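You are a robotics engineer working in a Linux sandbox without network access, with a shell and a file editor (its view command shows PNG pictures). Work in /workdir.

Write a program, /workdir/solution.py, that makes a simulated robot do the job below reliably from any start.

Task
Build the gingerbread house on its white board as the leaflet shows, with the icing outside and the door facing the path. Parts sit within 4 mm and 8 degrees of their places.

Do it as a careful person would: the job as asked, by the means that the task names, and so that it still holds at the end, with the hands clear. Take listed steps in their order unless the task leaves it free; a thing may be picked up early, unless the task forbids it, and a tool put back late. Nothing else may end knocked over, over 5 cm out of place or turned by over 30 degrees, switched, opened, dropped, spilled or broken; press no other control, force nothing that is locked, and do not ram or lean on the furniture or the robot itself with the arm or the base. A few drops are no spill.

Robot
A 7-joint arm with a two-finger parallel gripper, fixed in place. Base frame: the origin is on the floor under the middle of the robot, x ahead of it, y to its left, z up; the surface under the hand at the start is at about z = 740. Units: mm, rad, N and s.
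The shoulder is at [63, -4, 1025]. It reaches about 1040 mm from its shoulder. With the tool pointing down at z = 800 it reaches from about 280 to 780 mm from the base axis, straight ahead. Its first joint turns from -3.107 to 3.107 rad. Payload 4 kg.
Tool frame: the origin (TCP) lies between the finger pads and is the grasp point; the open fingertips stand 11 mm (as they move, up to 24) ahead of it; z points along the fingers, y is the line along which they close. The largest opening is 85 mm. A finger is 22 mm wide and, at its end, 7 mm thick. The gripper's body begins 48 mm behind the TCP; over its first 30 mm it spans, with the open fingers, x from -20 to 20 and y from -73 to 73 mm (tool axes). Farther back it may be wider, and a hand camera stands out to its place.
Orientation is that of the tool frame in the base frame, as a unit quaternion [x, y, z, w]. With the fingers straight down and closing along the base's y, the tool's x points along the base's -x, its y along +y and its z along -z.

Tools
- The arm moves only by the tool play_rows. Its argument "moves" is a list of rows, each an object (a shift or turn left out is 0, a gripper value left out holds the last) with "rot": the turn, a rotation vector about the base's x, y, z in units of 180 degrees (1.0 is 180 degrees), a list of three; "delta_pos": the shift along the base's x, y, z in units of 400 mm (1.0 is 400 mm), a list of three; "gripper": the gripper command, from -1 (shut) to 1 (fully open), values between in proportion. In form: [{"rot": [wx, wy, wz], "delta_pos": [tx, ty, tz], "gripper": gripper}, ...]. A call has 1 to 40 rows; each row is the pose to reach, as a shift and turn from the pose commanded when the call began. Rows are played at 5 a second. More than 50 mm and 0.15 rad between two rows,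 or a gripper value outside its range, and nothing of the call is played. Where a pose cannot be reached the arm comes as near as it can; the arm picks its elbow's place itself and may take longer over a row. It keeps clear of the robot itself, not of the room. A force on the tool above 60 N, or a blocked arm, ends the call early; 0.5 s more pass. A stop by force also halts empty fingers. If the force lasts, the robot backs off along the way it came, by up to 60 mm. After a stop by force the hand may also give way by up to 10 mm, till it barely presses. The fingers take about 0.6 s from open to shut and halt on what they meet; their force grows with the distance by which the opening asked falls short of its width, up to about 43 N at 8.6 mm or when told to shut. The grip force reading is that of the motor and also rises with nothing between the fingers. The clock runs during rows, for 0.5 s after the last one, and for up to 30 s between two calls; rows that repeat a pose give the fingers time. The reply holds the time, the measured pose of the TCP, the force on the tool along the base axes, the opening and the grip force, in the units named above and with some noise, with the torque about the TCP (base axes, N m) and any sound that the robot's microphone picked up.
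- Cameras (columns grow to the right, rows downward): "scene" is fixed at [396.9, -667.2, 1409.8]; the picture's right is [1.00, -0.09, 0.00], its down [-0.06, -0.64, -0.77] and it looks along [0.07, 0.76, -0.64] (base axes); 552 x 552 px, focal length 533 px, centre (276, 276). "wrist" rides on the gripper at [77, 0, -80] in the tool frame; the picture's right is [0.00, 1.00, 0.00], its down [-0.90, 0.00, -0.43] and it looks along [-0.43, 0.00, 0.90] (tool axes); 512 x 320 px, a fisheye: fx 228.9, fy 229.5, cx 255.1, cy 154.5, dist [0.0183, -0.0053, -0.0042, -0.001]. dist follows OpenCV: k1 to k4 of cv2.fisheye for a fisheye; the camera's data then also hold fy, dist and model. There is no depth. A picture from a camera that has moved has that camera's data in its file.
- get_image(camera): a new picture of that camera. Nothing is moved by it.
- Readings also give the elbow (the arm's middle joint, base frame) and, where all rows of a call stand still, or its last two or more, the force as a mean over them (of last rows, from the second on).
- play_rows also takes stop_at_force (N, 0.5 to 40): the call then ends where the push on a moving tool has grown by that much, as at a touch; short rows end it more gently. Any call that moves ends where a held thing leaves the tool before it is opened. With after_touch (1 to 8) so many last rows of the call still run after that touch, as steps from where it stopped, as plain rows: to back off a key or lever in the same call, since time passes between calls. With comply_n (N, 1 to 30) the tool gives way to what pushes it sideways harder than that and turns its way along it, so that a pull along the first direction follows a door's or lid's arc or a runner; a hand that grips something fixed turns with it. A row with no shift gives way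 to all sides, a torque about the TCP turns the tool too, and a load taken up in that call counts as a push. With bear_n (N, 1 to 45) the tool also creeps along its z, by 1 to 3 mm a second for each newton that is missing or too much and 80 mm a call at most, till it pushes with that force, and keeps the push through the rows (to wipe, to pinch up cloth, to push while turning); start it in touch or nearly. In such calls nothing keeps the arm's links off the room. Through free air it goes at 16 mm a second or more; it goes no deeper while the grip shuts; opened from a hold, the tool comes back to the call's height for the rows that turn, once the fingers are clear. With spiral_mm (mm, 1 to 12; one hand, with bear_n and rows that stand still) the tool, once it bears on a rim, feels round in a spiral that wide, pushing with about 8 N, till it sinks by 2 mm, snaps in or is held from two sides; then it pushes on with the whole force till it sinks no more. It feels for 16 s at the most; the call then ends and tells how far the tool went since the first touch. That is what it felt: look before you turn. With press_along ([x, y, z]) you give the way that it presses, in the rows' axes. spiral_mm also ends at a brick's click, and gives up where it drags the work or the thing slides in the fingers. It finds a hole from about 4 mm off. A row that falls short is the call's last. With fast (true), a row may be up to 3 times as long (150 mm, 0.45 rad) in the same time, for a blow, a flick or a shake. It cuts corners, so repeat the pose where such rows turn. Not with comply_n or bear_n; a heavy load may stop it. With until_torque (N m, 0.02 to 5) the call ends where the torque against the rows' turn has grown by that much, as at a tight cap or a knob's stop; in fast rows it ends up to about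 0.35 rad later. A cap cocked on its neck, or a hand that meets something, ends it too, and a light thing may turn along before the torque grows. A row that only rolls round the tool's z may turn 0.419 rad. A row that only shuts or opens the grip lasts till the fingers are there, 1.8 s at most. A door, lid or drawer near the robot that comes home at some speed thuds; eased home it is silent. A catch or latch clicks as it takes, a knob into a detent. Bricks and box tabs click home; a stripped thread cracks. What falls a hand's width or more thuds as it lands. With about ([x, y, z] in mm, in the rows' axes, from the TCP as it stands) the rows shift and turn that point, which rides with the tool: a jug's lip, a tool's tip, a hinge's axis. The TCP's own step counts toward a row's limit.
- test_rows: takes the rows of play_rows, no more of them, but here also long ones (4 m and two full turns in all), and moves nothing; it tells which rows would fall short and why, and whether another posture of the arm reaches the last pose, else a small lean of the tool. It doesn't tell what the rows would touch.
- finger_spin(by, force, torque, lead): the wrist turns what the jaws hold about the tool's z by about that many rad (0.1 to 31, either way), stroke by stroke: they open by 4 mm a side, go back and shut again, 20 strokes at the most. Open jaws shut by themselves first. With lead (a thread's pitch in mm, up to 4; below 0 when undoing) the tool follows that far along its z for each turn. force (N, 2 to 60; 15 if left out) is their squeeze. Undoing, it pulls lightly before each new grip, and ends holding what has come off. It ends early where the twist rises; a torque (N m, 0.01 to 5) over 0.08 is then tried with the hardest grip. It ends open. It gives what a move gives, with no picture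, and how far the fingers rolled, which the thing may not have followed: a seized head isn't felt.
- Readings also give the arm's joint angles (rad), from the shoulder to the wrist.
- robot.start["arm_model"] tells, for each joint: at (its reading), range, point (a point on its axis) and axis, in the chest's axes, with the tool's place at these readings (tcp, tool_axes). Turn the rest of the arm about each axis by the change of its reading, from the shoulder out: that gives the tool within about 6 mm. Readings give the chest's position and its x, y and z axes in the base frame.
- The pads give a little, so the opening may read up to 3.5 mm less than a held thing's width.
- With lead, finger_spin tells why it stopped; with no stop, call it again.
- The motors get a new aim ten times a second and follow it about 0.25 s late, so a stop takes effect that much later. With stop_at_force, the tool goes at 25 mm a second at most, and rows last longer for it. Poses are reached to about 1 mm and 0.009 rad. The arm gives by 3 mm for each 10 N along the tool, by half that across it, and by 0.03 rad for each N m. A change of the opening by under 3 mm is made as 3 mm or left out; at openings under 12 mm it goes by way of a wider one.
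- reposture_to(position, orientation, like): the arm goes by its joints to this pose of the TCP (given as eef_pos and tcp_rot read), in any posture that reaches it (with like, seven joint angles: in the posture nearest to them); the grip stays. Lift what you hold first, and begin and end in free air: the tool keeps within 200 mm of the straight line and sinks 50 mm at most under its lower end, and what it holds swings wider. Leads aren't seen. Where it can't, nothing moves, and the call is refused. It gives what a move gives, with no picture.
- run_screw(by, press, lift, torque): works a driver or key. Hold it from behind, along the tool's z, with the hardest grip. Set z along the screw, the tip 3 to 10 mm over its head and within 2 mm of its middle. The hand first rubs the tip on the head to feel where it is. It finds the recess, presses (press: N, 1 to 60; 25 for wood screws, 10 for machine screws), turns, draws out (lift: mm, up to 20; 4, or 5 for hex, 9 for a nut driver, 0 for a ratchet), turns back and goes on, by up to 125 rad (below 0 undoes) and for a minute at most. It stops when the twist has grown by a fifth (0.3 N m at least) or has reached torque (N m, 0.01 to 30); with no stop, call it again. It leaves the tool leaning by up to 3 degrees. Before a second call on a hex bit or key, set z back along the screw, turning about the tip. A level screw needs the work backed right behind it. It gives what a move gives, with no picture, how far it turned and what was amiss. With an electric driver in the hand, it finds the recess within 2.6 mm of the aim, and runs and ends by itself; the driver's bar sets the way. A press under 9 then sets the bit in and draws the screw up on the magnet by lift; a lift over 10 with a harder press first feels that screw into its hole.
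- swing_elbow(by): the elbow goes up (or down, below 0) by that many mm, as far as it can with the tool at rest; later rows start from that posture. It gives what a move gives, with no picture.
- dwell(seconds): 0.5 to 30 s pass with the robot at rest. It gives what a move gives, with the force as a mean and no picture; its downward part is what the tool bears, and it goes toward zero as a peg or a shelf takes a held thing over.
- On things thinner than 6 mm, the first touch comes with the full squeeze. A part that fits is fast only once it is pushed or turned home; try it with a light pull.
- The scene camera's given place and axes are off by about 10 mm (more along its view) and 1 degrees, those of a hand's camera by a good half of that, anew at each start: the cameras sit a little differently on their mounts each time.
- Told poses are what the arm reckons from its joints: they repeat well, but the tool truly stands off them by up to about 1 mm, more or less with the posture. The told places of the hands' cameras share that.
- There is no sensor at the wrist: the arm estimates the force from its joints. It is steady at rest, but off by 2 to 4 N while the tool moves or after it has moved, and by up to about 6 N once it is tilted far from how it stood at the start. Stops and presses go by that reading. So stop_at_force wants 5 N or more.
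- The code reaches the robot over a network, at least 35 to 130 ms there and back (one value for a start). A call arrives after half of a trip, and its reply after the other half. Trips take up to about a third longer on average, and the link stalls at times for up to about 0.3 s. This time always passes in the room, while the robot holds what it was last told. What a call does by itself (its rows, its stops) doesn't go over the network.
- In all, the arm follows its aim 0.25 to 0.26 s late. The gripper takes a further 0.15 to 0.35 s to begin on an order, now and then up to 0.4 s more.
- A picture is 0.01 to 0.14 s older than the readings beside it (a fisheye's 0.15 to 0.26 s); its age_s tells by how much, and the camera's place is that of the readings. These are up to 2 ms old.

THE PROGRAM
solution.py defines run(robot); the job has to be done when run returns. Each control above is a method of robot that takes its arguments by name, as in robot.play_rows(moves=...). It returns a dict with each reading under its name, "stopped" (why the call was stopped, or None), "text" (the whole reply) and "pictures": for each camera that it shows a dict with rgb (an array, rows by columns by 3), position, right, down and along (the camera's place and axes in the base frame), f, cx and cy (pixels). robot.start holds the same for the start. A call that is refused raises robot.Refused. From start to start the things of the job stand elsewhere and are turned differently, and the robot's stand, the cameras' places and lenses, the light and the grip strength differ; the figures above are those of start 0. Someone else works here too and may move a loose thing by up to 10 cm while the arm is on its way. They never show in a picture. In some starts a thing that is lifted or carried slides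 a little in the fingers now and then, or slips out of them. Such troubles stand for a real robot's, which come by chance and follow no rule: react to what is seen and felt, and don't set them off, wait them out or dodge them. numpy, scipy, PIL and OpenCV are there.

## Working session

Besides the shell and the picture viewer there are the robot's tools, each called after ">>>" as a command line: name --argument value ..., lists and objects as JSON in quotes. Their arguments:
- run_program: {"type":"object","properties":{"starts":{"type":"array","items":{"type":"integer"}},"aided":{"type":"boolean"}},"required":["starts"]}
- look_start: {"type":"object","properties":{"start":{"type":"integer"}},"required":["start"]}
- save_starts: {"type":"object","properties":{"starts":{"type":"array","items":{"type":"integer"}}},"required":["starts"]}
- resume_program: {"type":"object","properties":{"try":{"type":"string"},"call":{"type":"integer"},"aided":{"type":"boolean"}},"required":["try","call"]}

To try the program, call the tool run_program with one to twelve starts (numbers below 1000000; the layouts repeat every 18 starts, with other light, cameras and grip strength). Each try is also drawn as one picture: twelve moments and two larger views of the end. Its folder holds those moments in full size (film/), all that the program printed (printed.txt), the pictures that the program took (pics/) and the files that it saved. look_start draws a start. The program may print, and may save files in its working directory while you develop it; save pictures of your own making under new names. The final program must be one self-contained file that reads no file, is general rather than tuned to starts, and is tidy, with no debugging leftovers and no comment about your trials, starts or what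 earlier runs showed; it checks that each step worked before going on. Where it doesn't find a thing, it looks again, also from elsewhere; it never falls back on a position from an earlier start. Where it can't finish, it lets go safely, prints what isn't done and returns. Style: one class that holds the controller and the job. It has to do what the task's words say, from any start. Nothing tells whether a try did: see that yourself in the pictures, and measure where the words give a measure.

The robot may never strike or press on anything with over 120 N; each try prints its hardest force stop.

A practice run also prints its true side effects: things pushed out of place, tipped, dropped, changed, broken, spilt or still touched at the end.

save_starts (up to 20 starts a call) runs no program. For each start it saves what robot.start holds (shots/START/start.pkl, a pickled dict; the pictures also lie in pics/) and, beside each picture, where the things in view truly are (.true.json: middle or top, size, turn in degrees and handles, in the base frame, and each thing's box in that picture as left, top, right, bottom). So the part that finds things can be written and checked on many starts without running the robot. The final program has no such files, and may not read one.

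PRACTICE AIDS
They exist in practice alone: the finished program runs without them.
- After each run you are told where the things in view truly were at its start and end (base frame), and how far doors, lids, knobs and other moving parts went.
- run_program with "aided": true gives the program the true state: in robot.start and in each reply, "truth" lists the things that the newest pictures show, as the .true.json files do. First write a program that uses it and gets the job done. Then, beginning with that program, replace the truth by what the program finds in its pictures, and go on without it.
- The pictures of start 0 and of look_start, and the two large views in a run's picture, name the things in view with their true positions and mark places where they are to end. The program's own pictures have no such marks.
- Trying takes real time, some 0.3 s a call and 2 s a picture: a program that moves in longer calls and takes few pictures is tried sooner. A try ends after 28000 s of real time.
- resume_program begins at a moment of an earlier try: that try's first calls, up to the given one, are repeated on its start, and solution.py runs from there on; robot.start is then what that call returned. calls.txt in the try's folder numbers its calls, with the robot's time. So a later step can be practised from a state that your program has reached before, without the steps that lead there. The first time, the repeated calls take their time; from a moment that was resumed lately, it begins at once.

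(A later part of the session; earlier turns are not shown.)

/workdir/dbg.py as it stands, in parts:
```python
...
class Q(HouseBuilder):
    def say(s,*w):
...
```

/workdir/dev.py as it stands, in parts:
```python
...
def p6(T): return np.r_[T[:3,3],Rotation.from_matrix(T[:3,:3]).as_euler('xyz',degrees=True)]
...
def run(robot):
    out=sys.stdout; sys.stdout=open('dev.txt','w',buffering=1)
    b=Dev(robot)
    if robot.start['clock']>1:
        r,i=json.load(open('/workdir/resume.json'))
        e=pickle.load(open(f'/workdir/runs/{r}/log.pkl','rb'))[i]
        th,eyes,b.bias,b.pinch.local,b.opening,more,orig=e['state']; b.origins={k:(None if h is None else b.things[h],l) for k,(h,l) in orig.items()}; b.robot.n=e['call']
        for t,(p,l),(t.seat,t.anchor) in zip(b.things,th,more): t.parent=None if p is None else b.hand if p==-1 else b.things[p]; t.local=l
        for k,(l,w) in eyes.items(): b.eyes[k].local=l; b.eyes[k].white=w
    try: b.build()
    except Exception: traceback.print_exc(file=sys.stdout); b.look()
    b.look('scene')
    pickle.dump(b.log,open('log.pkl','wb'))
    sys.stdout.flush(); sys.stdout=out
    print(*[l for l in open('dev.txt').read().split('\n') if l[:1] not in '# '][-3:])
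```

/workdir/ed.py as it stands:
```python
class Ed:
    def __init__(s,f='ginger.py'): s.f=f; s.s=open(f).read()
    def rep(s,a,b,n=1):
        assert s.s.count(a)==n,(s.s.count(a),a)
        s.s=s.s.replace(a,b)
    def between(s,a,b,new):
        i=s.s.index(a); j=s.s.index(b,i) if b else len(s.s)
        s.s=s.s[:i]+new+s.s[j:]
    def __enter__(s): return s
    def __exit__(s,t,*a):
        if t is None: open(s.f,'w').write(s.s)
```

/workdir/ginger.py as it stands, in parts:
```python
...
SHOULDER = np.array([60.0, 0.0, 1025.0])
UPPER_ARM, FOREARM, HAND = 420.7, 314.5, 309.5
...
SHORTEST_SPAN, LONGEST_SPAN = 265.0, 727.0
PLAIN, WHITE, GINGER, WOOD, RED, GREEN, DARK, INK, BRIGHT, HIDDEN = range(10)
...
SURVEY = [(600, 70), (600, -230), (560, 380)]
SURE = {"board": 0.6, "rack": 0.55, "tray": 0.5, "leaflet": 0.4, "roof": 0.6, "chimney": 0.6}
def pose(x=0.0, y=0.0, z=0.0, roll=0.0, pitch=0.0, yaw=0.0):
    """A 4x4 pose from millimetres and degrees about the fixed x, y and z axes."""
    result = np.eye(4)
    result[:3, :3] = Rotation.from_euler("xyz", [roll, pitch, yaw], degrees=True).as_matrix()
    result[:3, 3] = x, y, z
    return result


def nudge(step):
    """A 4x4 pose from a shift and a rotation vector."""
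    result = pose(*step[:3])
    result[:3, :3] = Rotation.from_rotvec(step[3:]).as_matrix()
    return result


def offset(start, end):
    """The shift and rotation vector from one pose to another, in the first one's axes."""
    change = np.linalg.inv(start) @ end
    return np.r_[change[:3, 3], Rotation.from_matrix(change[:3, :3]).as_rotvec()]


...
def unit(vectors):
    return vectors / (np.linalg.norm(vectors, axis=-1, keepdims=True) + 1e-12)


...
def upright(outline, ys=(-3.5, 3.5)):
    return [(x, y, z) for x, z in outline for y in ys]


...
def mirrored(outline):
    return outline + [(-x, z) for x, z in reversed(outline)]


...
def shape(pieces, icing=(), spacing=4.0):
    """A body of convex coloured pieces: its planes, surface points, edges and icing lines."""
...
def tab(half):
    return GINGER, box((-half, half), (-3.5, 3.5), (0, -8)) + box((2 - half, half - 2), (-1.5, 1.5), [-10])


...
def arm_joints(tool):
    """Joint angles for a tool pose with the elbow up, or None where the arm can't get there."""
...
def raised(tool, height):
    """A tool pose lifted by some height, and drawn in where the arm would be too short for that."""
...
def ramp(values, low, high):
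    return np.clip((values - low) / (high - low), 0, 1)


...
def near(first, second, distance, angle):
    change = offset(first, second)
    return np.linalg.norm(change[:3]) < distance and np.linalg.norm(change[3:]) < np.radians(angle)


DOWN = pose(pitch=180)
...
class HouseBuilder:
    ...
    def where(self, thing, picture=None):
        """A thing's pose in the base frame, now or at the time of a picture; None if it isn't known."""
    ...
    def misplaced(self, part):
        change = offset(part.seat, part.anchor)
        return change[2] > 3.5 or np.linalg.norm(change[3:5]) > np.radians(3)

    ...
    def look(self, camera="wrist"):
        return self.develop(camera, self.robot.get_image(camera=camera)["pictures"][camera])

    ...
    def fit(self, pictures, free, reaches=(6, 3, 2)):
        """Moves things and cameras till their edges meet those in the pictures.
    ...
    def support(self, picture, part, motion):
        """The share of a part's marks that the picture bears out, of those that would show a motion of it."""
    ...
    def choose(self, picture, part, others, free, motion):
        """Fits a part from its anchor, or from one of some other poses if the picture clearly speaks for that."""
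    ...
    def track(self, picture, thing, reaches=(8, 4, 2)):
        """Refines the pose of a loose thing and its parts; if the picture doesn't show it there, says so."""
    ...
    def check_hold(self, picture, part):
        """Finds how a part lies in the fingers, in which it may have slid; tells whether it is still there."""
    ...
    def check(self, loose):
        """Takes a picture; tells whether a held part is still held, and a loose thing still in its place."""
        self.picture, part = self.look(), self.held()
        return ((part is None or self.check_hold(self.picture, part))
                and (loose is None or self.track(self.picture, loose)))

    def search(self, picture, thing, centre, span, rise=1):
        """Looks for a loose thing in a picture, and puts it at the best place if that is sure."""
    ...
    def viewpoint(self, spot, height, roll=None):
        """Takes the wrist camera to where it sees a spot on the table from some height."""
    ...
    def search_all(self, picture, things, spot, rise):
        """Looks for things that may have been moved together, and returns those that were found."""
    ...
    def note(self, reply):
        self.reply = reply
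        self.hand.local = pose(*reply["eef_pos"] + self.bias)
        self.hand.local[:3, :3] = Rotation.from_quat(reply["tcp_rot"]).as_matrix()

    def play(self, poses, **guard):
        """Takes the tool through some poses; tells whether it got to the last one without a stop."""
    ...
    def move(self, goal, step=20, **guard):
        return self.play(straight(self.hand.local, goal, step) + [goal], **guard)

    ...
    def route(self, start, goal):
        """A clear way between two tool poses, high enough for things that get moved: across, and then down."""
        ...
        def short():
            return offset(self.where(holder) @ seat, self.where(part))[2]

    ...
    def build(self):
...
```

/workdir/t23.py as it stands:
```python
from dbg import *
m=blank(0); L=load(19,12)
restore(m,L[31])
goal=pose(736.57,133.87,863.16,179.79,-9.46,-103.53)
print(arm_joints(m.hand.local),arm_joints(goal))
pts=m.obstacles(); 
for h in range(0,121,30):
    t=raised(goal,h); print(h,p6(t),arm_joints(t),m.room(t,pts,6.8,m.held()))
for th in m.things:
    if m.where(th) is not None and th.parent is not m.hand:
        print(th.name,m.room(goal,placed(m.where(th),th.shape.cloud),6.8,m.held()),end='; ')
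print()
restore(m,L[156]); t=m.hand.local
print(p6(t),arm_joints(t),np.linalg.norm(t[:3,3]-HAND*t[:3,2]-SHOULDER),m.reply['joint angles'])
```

View /workdir/v/a.png

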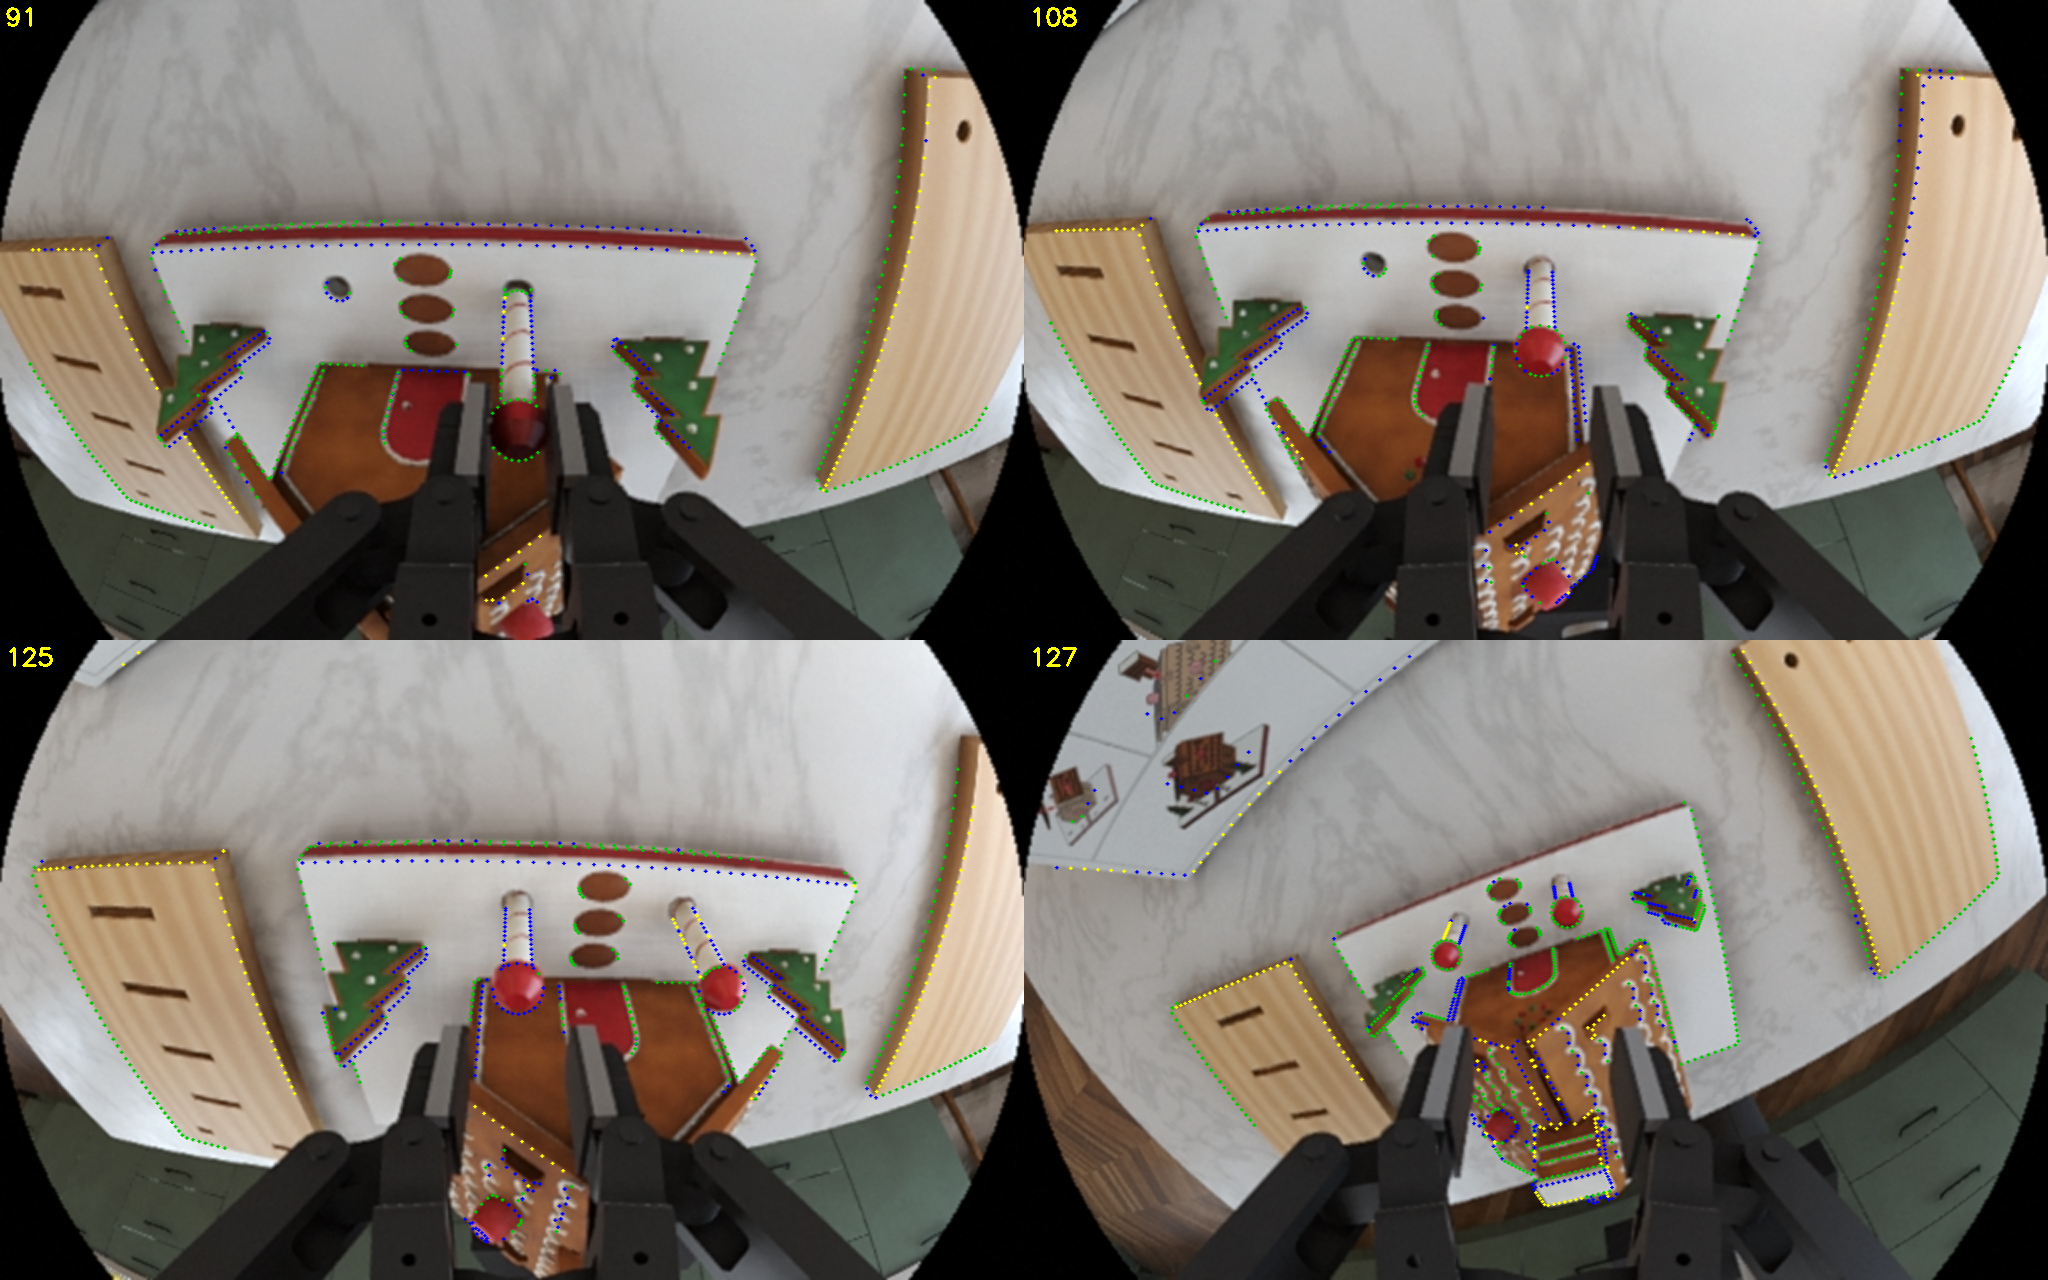

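```bash
cd /workdir && cp ginger.py old/ginger_v3.py && python - <<'E'
from ed import Ed
with Ed('dev.py') as e:
    e.rep("    try: b.build()\n","    try:\n        if os.path.exists('/workdir/hook.py'): exec(open('/workdir/hook.py').read(),dict(globals(),b=b,robot=b.robot))\n        else: b.build()\n")
E
cat > hook.py <<'E'
def st(tag): print(tag,p6(b.hand.local),np.array(b.reply['joint angles']),b.reply['clock'],b.reply['stopped'],b.reply['elbow'])
st('start')
b.move(raised(b.hand.local,150),30); st('up')
for k in range(2):
  t=b.hand.local; j=arm_joints(t); print('ideal',j)
  try:
    o=robot.reposture_to(position=list(b.reply['eef_pos']),orientation=list(b.reply['tcp_rot']),like=j.tolist()); b.note(o); print(o['text']); st('repost')
  except robot.Refused as r: print('refused',r)
  b.viewpoint(np.array([600,70]),400); st('view')
E
echo '["019_start5",134]' > resume.json
```

```text
(no output)
```

>>> resume_program --try "019_start5" --call 382 --aided true

```text
start 5: the program ran to its end; ended at 775 s after 6 calls; force stops 0; side effects: none; picture: runs/020_start5/film.png
truly, at the start (base frame, mm): slotted house board middle [640.0, 149.0, 750.0], turned 33.0 degrees; gingerbread window gable middle [729.0, 480.0, 807.0], turned -76.0 degrees; gingerbread door gable middle [671.0, 466.0, 807.0], turned -76.0 degrees; gingerbread wall middle [612.0, 451.0, 783.0], turned -76.0 degrees; gingerbread roof middle [645.0, -132.0, 768.0], turned -88.0 degrees; gingerbread fir tree middle [486.0, 463.0, 784.0], turned -76.0 degrees; peppermint stick middle [728.0, -69.0, 781.0], turned -88.0 degrees; gingerbread wall middle [554.0, 437.0, 783.0], turned -76.0 degrees; gingerbread roof middle [494.0, -180.0, 768.0], turned -63.0 degrees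; gingerbread fir tree middle [506.0, 381.0, 784.0], turned -76.0 degrees; peppermint stick middle [732.0, -189.0, 781.0], turned -88.0 degrees; gingerbread chimney middle [805.0, -61.0, 767.0], turned 159.0 degrees; roof rack middle [605.0, -133.0, 748.0], turned -88.0 degrees
truly, at the end (base frame, mm): slotted house board middle [640.0, 149.0, 750.0], turned 33.0 degrees; gingerbread window gable middle [601.0, 209.0, 811.0], turned -147.0 degrees; gingerbread door gable middle [660.0, 120.0, 811.0], turned 33.0 degrees; gingerbread roof middle [595.0, 141.0, 851.0], turned -57.0 degrees; gingerbread fir tree middle [588.0, 49.0, 788.0], turned 33.0 degrees; peppermint stick middle [728.0, -69.0, 781.0], turned -88.0 degrees; gingerbread roof middle [666.0, 188.0, 851.0], turned 123.0 degrees; gingerbread fir tree middle [457.0, 399.0, 784.0], turned -94.0 degrees; peppermint stick middle [732.0, -189.0, 781.0], turned -88.0 degrees; gingerbread chimney middle [630.0, 165.0, 882.0], turned -147.0 degrees; roof rack middle [605.0, -134.0, 748.0], turned -88.0 degrees; leaflet middle [941.0, 219.0, 873.0], turned -96.0 degrees
chest axes: [[1.0, 0.0, 0.0], [0.0, 1.0, 0.0], [0.0, 0.0, 1.0]] repost [ 618.05   80.62 1043.31  179.84  -14.71   30.17] [ 0.07  0.45 -0.02  1.32 -0.11  1.14  0.47] 772.7 None [243.0, 8.1, 1404.0] view [ 618.05   80.62 1043.41  179.86  -14.71   30.05] [ 0.07  0.45 -0.02  1.32 -0.11  1.14  0.47] 774.4 None [243.0, 8.1, 1404.0]
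```

```bash
cd /workdir && cut -c1-250 runs/020_start5/dev.txt; rm hook.py
```

```text
start [588.1   49.5  861.2  179.55  -0.7   33.11] [-0.52  1.24 -1.52  1.46 -1.89 -1.55  2.78] 750.5 None [399.1, -204.9, 1167.9]
up [ 587.85   49.02 1011.71  179.55   -0.7    33.11] [-0.47  1.04 -1.62  1.2  -2.05 -1.79  2.91] 753.0 None [375.2, -173.0, 1244.9]
ideal [0.09 0.54 0.   1.23 0.   1.35 0.48]
clock: 769.7
eef_pos: [587.6, 49.1, 1011.4]
tcp_rot: [0.959, 0.284, 0.008, 0.0]
force: [-0.7, 0.7, 0.6]
ft_torque: [-0.09, -0.05, 0.08]
finger_gap: 18.0
gripper_force: 0.1
joint angles: [0.079, 0.545, -0.019, 1.23, 0.009, 1.353, 0.48]
elbow: [277.9, 12.0, 1385.2]
chest position: [-0.0, -0.0, 1024.8]
chest axes: [[1.0, 0.0, 0.0], [0.0, 1.0, 0.0], [0.0, 0.0, 1.0]]
repost [ 587.65   48.52 1011.31  179.74   -0.88   32.99] [ 0.08  0.55 -0.02  1.23  0.01  1.35  0.48] 769.7 None [277.9, 12.0, 1385.2]
view [ 618.05   80.72 1043.41  179.86  -14.71   30.05] [ 0.05  0.45 -0.05  1.31 -0.09  1.14  0.46] 771.8 None [243.0, 3.9, 1403.8]
ideal [ 0.09  0.45  0.    1.32 -0.12  1.14  0.47]
clock: 772.7
eef_pos: [618.0, 81.2, 1043.4]
tcp_rot: [0.958, 0.258, 0.124, -0.032]
force: [-1.4, 0.0, 0.3]
ft_torque: [0.05, -0.24, 0.1]
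finger_gap: 18.0
gripper_force: 0.1
joint angles: [0.075, 0.45, -0.016, 1.316, -0.108, 1.143, 0.471]
elbow: [243.0, 8.1, 1404.0]
chest position: [-0.0, -0.0, 1024.8]
chest axes: [[1.0, 0.0, 0.0], [0.0, 1.0, 0.0], [0.0, 0.0, 1.0]]
repost [ 618.05   80.62 1043.31  179.84  -14.71   30.17] [ 0.07  0.45 -0.02  1.32 -0.11  1.14  0.47] 772.7 None [243.0, 8.1, 1404.0]
view [ 618.05   80.62 1043.41  179.86  -14.71   30.05] [ 0.07  0.45 -0.02  1.32 -0.11  1.14  0.47] 774.4 None [243.0, 8.1, 1404.0]
#0 c388 t=774 run scene real=18 q=[ 0.1  0.4 -0.   1.3 -0.1  1.1  0.5]
```

```bash
cd /workdir && python - <<'E'
from ed import Ed
with Ed() as e:
    e.rep('SHORTEST_SPAN, LONGEST_SPAN = 265.0, 727.0','SHORTEST_SPAN, LONGEST_SPAN, FULL_SPAN = 265.0, 727.0, 734.5')
    e.rep('SURE = {"board": 0.6, "rack": 0.55, "tray": 0.5, "leaflet": 0.4, "roof": 0.6, "chimney": 0.6}',
          'SURE = {"board": 0.6, "rack": 0.7, "tray": 0.6, "leaflet": 0.45}')
    e.between('def arm_joints(tool):','    elbow = np.arccos','''def wrist_of(tool):
    return tool[:3, 3] - HAND * tool[:3, 2] - SHOULDER


def arm_joints(tool):
    """Joint angles for a tool pose with the elbow up, or None where the arm can't get there."""
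    wrist = wrist_of(tool)
    span = np.linalg.norm(wrist)
    if not SHORTEST_SPAN < span < FULL_SPAN:
        return None
''')
    e.rep('return joints if abs(turn) < 1.6 and abs(joints[4]) < 2.3 and 0.15 < joints[5] < 1.98 else None',
          'return joints if abs(turn) < 1.6 and abs(joints[4]) < 2.8 and joints[5] < 2.04 else None')
    e.between('    if joints is None or abs(joints[6]) > 2.85:','    excess =','''    if (joints is None or np.linalg.norm(wrist_of(tool)) > LONGEST_SPAN
            or abs(joints[4]) > 2.3 or not 0.15 < joints[5] < 1.98 or abs(joints[6]) > 2.85):
        return np.inf
''')
    e.between('def raised(tool, height):','def ramp(','''def raised(tool, height):
    """A tool pose lifted by some height, and pointed outward where the arm would be too short for that."""
    lifted = pose(z=height) @ tool
    outward = Rotation.from_rotvec(unit(np.cross(wrist_of(tool), [0, 0, 1])) * np.radians(0.5)).as_matrix()
    for _ in range(80):
        joints = arm_joints(lifted)
        if np.linalg.norm(wrist_of(lifted)) > LONGEST_SPAN or (joints is not None and joints[5] > 1.95):
            lifted[:3, :3] = outward @ lifted[:3, :3]
    return lifted


''')
    # model
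    e.between('    return shape([(GINGER, upright(tier)) for tier in tiers]','def roof_shape','''    painted = [mirrored(side) for side in ([(19.4, 1.5), (7.7, 23)], [(15.4, 24.5), (5.3, 44)], [(10.4, 45.5), (0, 63)])]
    return shape([(GINGER, upright(tier)) for tier in tiers] + [tab(8)]
                 + [(GREEN, upright(tier, (-3.8, -3))) for tier in painted], spacing=3)


''')
    e.rep('trust=np.where(crease | faint, 0.3, 1.0), leeway','trust=np.where(faint, 0.15, np.where(crease, 0.3, 1.0)), leeway')
    e.rep('faint = (colour[1:3] == WHITE).any(0) & np.isin(colour[1:3], (WHITE, PLAIN, BRIGHT)).all(0)',
          '''faint = (np.isin(colour[1:3], (WHITE, PLAIN, BRIGHT)).all(0) & ~icing
                 & ((colour[1:3] == WHITE).any(0) | crease))''')
    # choose
    e.between('        trials, before = [], [item.local for item, _ in free]','        for (item, _), local in zip(free, (best','''        trials, before = [], [item.local for item, _ in free]
        for start in [part.anchor] + others:
            for (item, _), local in zip(free, before):
                item.local = start if item is part else local
            self.fit([picture], free, (7, 4, 2) if part.name == "roof" else (5, 3, 2))
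            trials.append((self.support(picture, part, motion), [item.local for item, _ in free]))
            if not trials[0][0] < enough:
                break
        best = max(trials, key=lambda trial: np.nan_to_num(trial[0]))
        moved = best[0] > 0.42 and best[0] > trials[0][0] + 0.2
''')
    e.rep('def choose(self, picture, part, others, free, motion):','def choose(self, picture, part, others, free, motion, enough=0.6):')
    e.between('        self.choose(picture, part, others, [(part, part.play)]','    def present','''        self.choose(picture, part, others, [(part, part.play)], offset(np.eye(4), part.upsets[0]))

''')
    e.rep('if self.support(picture, part, offset(np.eye(4), part.upsets[0])) < 0.35:','if self.misplaced(part) or self.support(picture, part, offset(np.eye(4), part.upsets[0])) < 0.35:')
    e.rep('if share > SURE[thing.name] and likeness > 0.4:','if share > 0.5 and likeness > 0.35 and share + likeness > 1.05:')
    e.rep('sure = share > SURE[thing.name] and likeness > 0.62','sure = min(share - SURE.get(thing.name, 0.6), likeness - 0.45) > max(0.6 - likeness, 0)')
    # held reference
    e.between('    def check_hold(self, picture, part):','    def check(self','''    def check_hold(self, picture, part):
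        """Finds how a part lies in the fingers, in which it may have slid; tells whether it is still there."""
        if self.reply["finger_gap"] < part.width - 3.3:
            self.say("dropped", part)
            part.parent = part.local = None
            return False
        fall = unit(-picture.tool[2, :3] * [1, 0, 1])
        slides = [pose(*fall * length) @ part.anchor for length in (3, 6, 9, 12, 16, 20, 24, 28)]
        slack = np.array(part.slack)
        if part.lifted:
            slack[:3] = np.hypot(slack[:3] / 2, 1.5 * fall @ part.anchor[:3, :3])
        self.pinch.local = pose(y=0.33 * max(self.reply["gripper_force"], 0) ** (2 / 3))
        self.choose(picture, part, slides * part.lifted, [(part, slack), (self.pinch, [0, 1, 0, 0, 0, 0])],
                    offset(part.anchor, slides[1]))
        return True

''')
    e.rep('''        part.parent = self.hand
        part.local = part.anchor = pads @ np.linalg.inv(grasp.tool @ pads @ nudge(error))
        return self.reply["finger_gap"] > part.width - 3.3 or self.check(None)
''','''        part.parent, part.lifted = self.hand, False
        part.local = part.anchor = pads @ np.linalg.inv(grasp.tool @ pads @ nudge(error))
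        self.check(None)
        part.anchor, part.lifted = part.local, True
        return part.parent is self.hand
''')
    e.rep('''        if part.name == "roof" and self.check(None):
            part.anchor = part.local
        source''','''        source''')
    e.rep('''            if short() < 2.5 or short() > part.foot + 2 or radius is None:
                return short() < 2.5
''','''            if short() < 2.5 or short() > part.foot + 2 or radius is None:
                return short() < (2.5 if radius else 6)
''')
    # find
    e.between('        stack = [other for other in self.roofs','    def search_all','''        stack = [other for other in self.roofs + [self.tray] if other.parent is None and other.local is not None]

        def views():
            if thing.local is not None:
                yield thing.local[:2, 3], 330
            yield from ((np.array(spot), 400) for spot in SURVEY)
            before = thing.local
            if self.search(self.look("scene"), thing, np.array(SURVEY[0]), (350, 550), 12):
                spot, thing.local = thing.local[:2, 3], before
                yield from ((spot, height) for height in (330, 250))

        for spot, height in views():
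            self.viewpoint(spot, height)
            picture = self.look()
            group = [other for other in stack if other is thing or not self.track(picture, other)] if thing in stack else []
            if thing in self.search_all(picture, group or [thing], spot, rise):
                return picture
            if thing.local is not None and self.track(picture, thing):
                return picture
        raise RuntimeError(f"the {thing.name} is nowhere to be seen")

''')
    e.between('    def travel(self, goal, halt=False):','    def approach','''    def unwind(self):
        """Brings the arm, well above the table, back into the posture for which the ways are planned."""
        rest = pose(480, 0, 1050, yaw=0 if self.hand.local[0, 0] < 0 else 180) @ DOWN
        self.play(sum(self.route(self.hand.local, rest) or [], []))
        if self.hand.local[2, 3] > 980:
            self.say("unwind", self.hand.local, self.reply["joint angles"])
            self.note(self.robot.reposture_to(
                position=rest[:3, 3].tolist(), orientation=Rotation.from_matrix(rest[:3, :3]).as_quat().tolist(),
                like=arm_joints(rest).tolist()))

    def travel(self, goal, halt=False):
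        """Goes to a tool pose, or with halt only as far as the last way down; tells whether it got there."""
        for attempt in range(3):
            if attempt == 2 or (self.reply["joint angles"][5] < 0 and not near(self.hand.local, goal, 200, 30)):
                self.unwind()
            legs = self.route(self.hand.local, goal)
            if legs is None:
                self.say("no route", self.hand.local, goal)
                return False
            way = legs[0] if halt else legs[0] + legs[1]
            if self.play(way + way[-1:] * 2):
                return True
            if self.reply["stopped"]:
                return False
        return False

''')
E
python t23.py; python - <<'E'
from dbg import *
for y in (0,180): print(arm_joints(pose(480,0,1050,yaw=y)@DOWN),(pose(480,0,1050,yaw=y)@DOWN)[0,0])
E
```

```text
[ 0.61  0.8   0.    1.3  -0.13  0.9   0.84] [ 0.26  1.25  0.    0.29  0.14  1.69 -2.06]
0 [ 736.57  133.87  863.16 -179.76   -9.22 -103.6 ] [ 0.26  1.23  0.    0.33  0.14  1.65 -2.06] 5.702517258414758
30 [ 736.57  133.87  893.16 -178.88   -8.74 -103.74] [ 0.26  1.2   0.    0.31  0.14  1.69 -2.06] 6.368878714995532
60 [ 736.57  133.87  923.16 -177.55   -8.02 -103.94] [ 0.26  1.15  0.    0.31  0.14  1.71 -2.05] 11.23655639654612
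90 [ 736.57  133.87  953.16 -175.78   -7.06 -104.17] [ 0.26  1.1   0.    0.33  0.14  1.71 -2.05] 21.471631242626245
120 [ 736.57  133.87  983.16 -174.02   -6.08 -104.37] [ 0.26  1.06  0.    0.32  0.14  1.72 -2.05] 40.0
board 24.74211401591276; rack 40.0; tray 40.0; leaflet 40.0; window gable 5.585489506737247; door gable 40.0; wall 40.0; tree 40.0; tree 40.0; roof 40.0; roof 40.0; chimney 40.0; stick 40.0; stick 40.0; 
[ 655.22  209.67 1010.92 -179.3    10.72   76.83] [0.41 1.03 0.   0.3  0.15 1.93 0.98] 727.1794804983633 [0.45, 1.035, 0.319, 0.293, -0.124, 1.937, 1.031]
[ 0.    0.27  0.    1.52 -0.    1.34  3.14] -1.0
[-0.    0.27  0.    1.52 -0.    1.34 -0.  ] 1.0
```

```bash
cd /workdir && python - <<'E'
from ed import Ed
with Ed() as e:
    e.rep('yaw=0 if self.hand.local[0, 0] < 0 else 180)','yaw=90 if self.hand.local[1, 0] < 0 else -90)')
E
python -c "import ginger"
```

```text
(no output)
```

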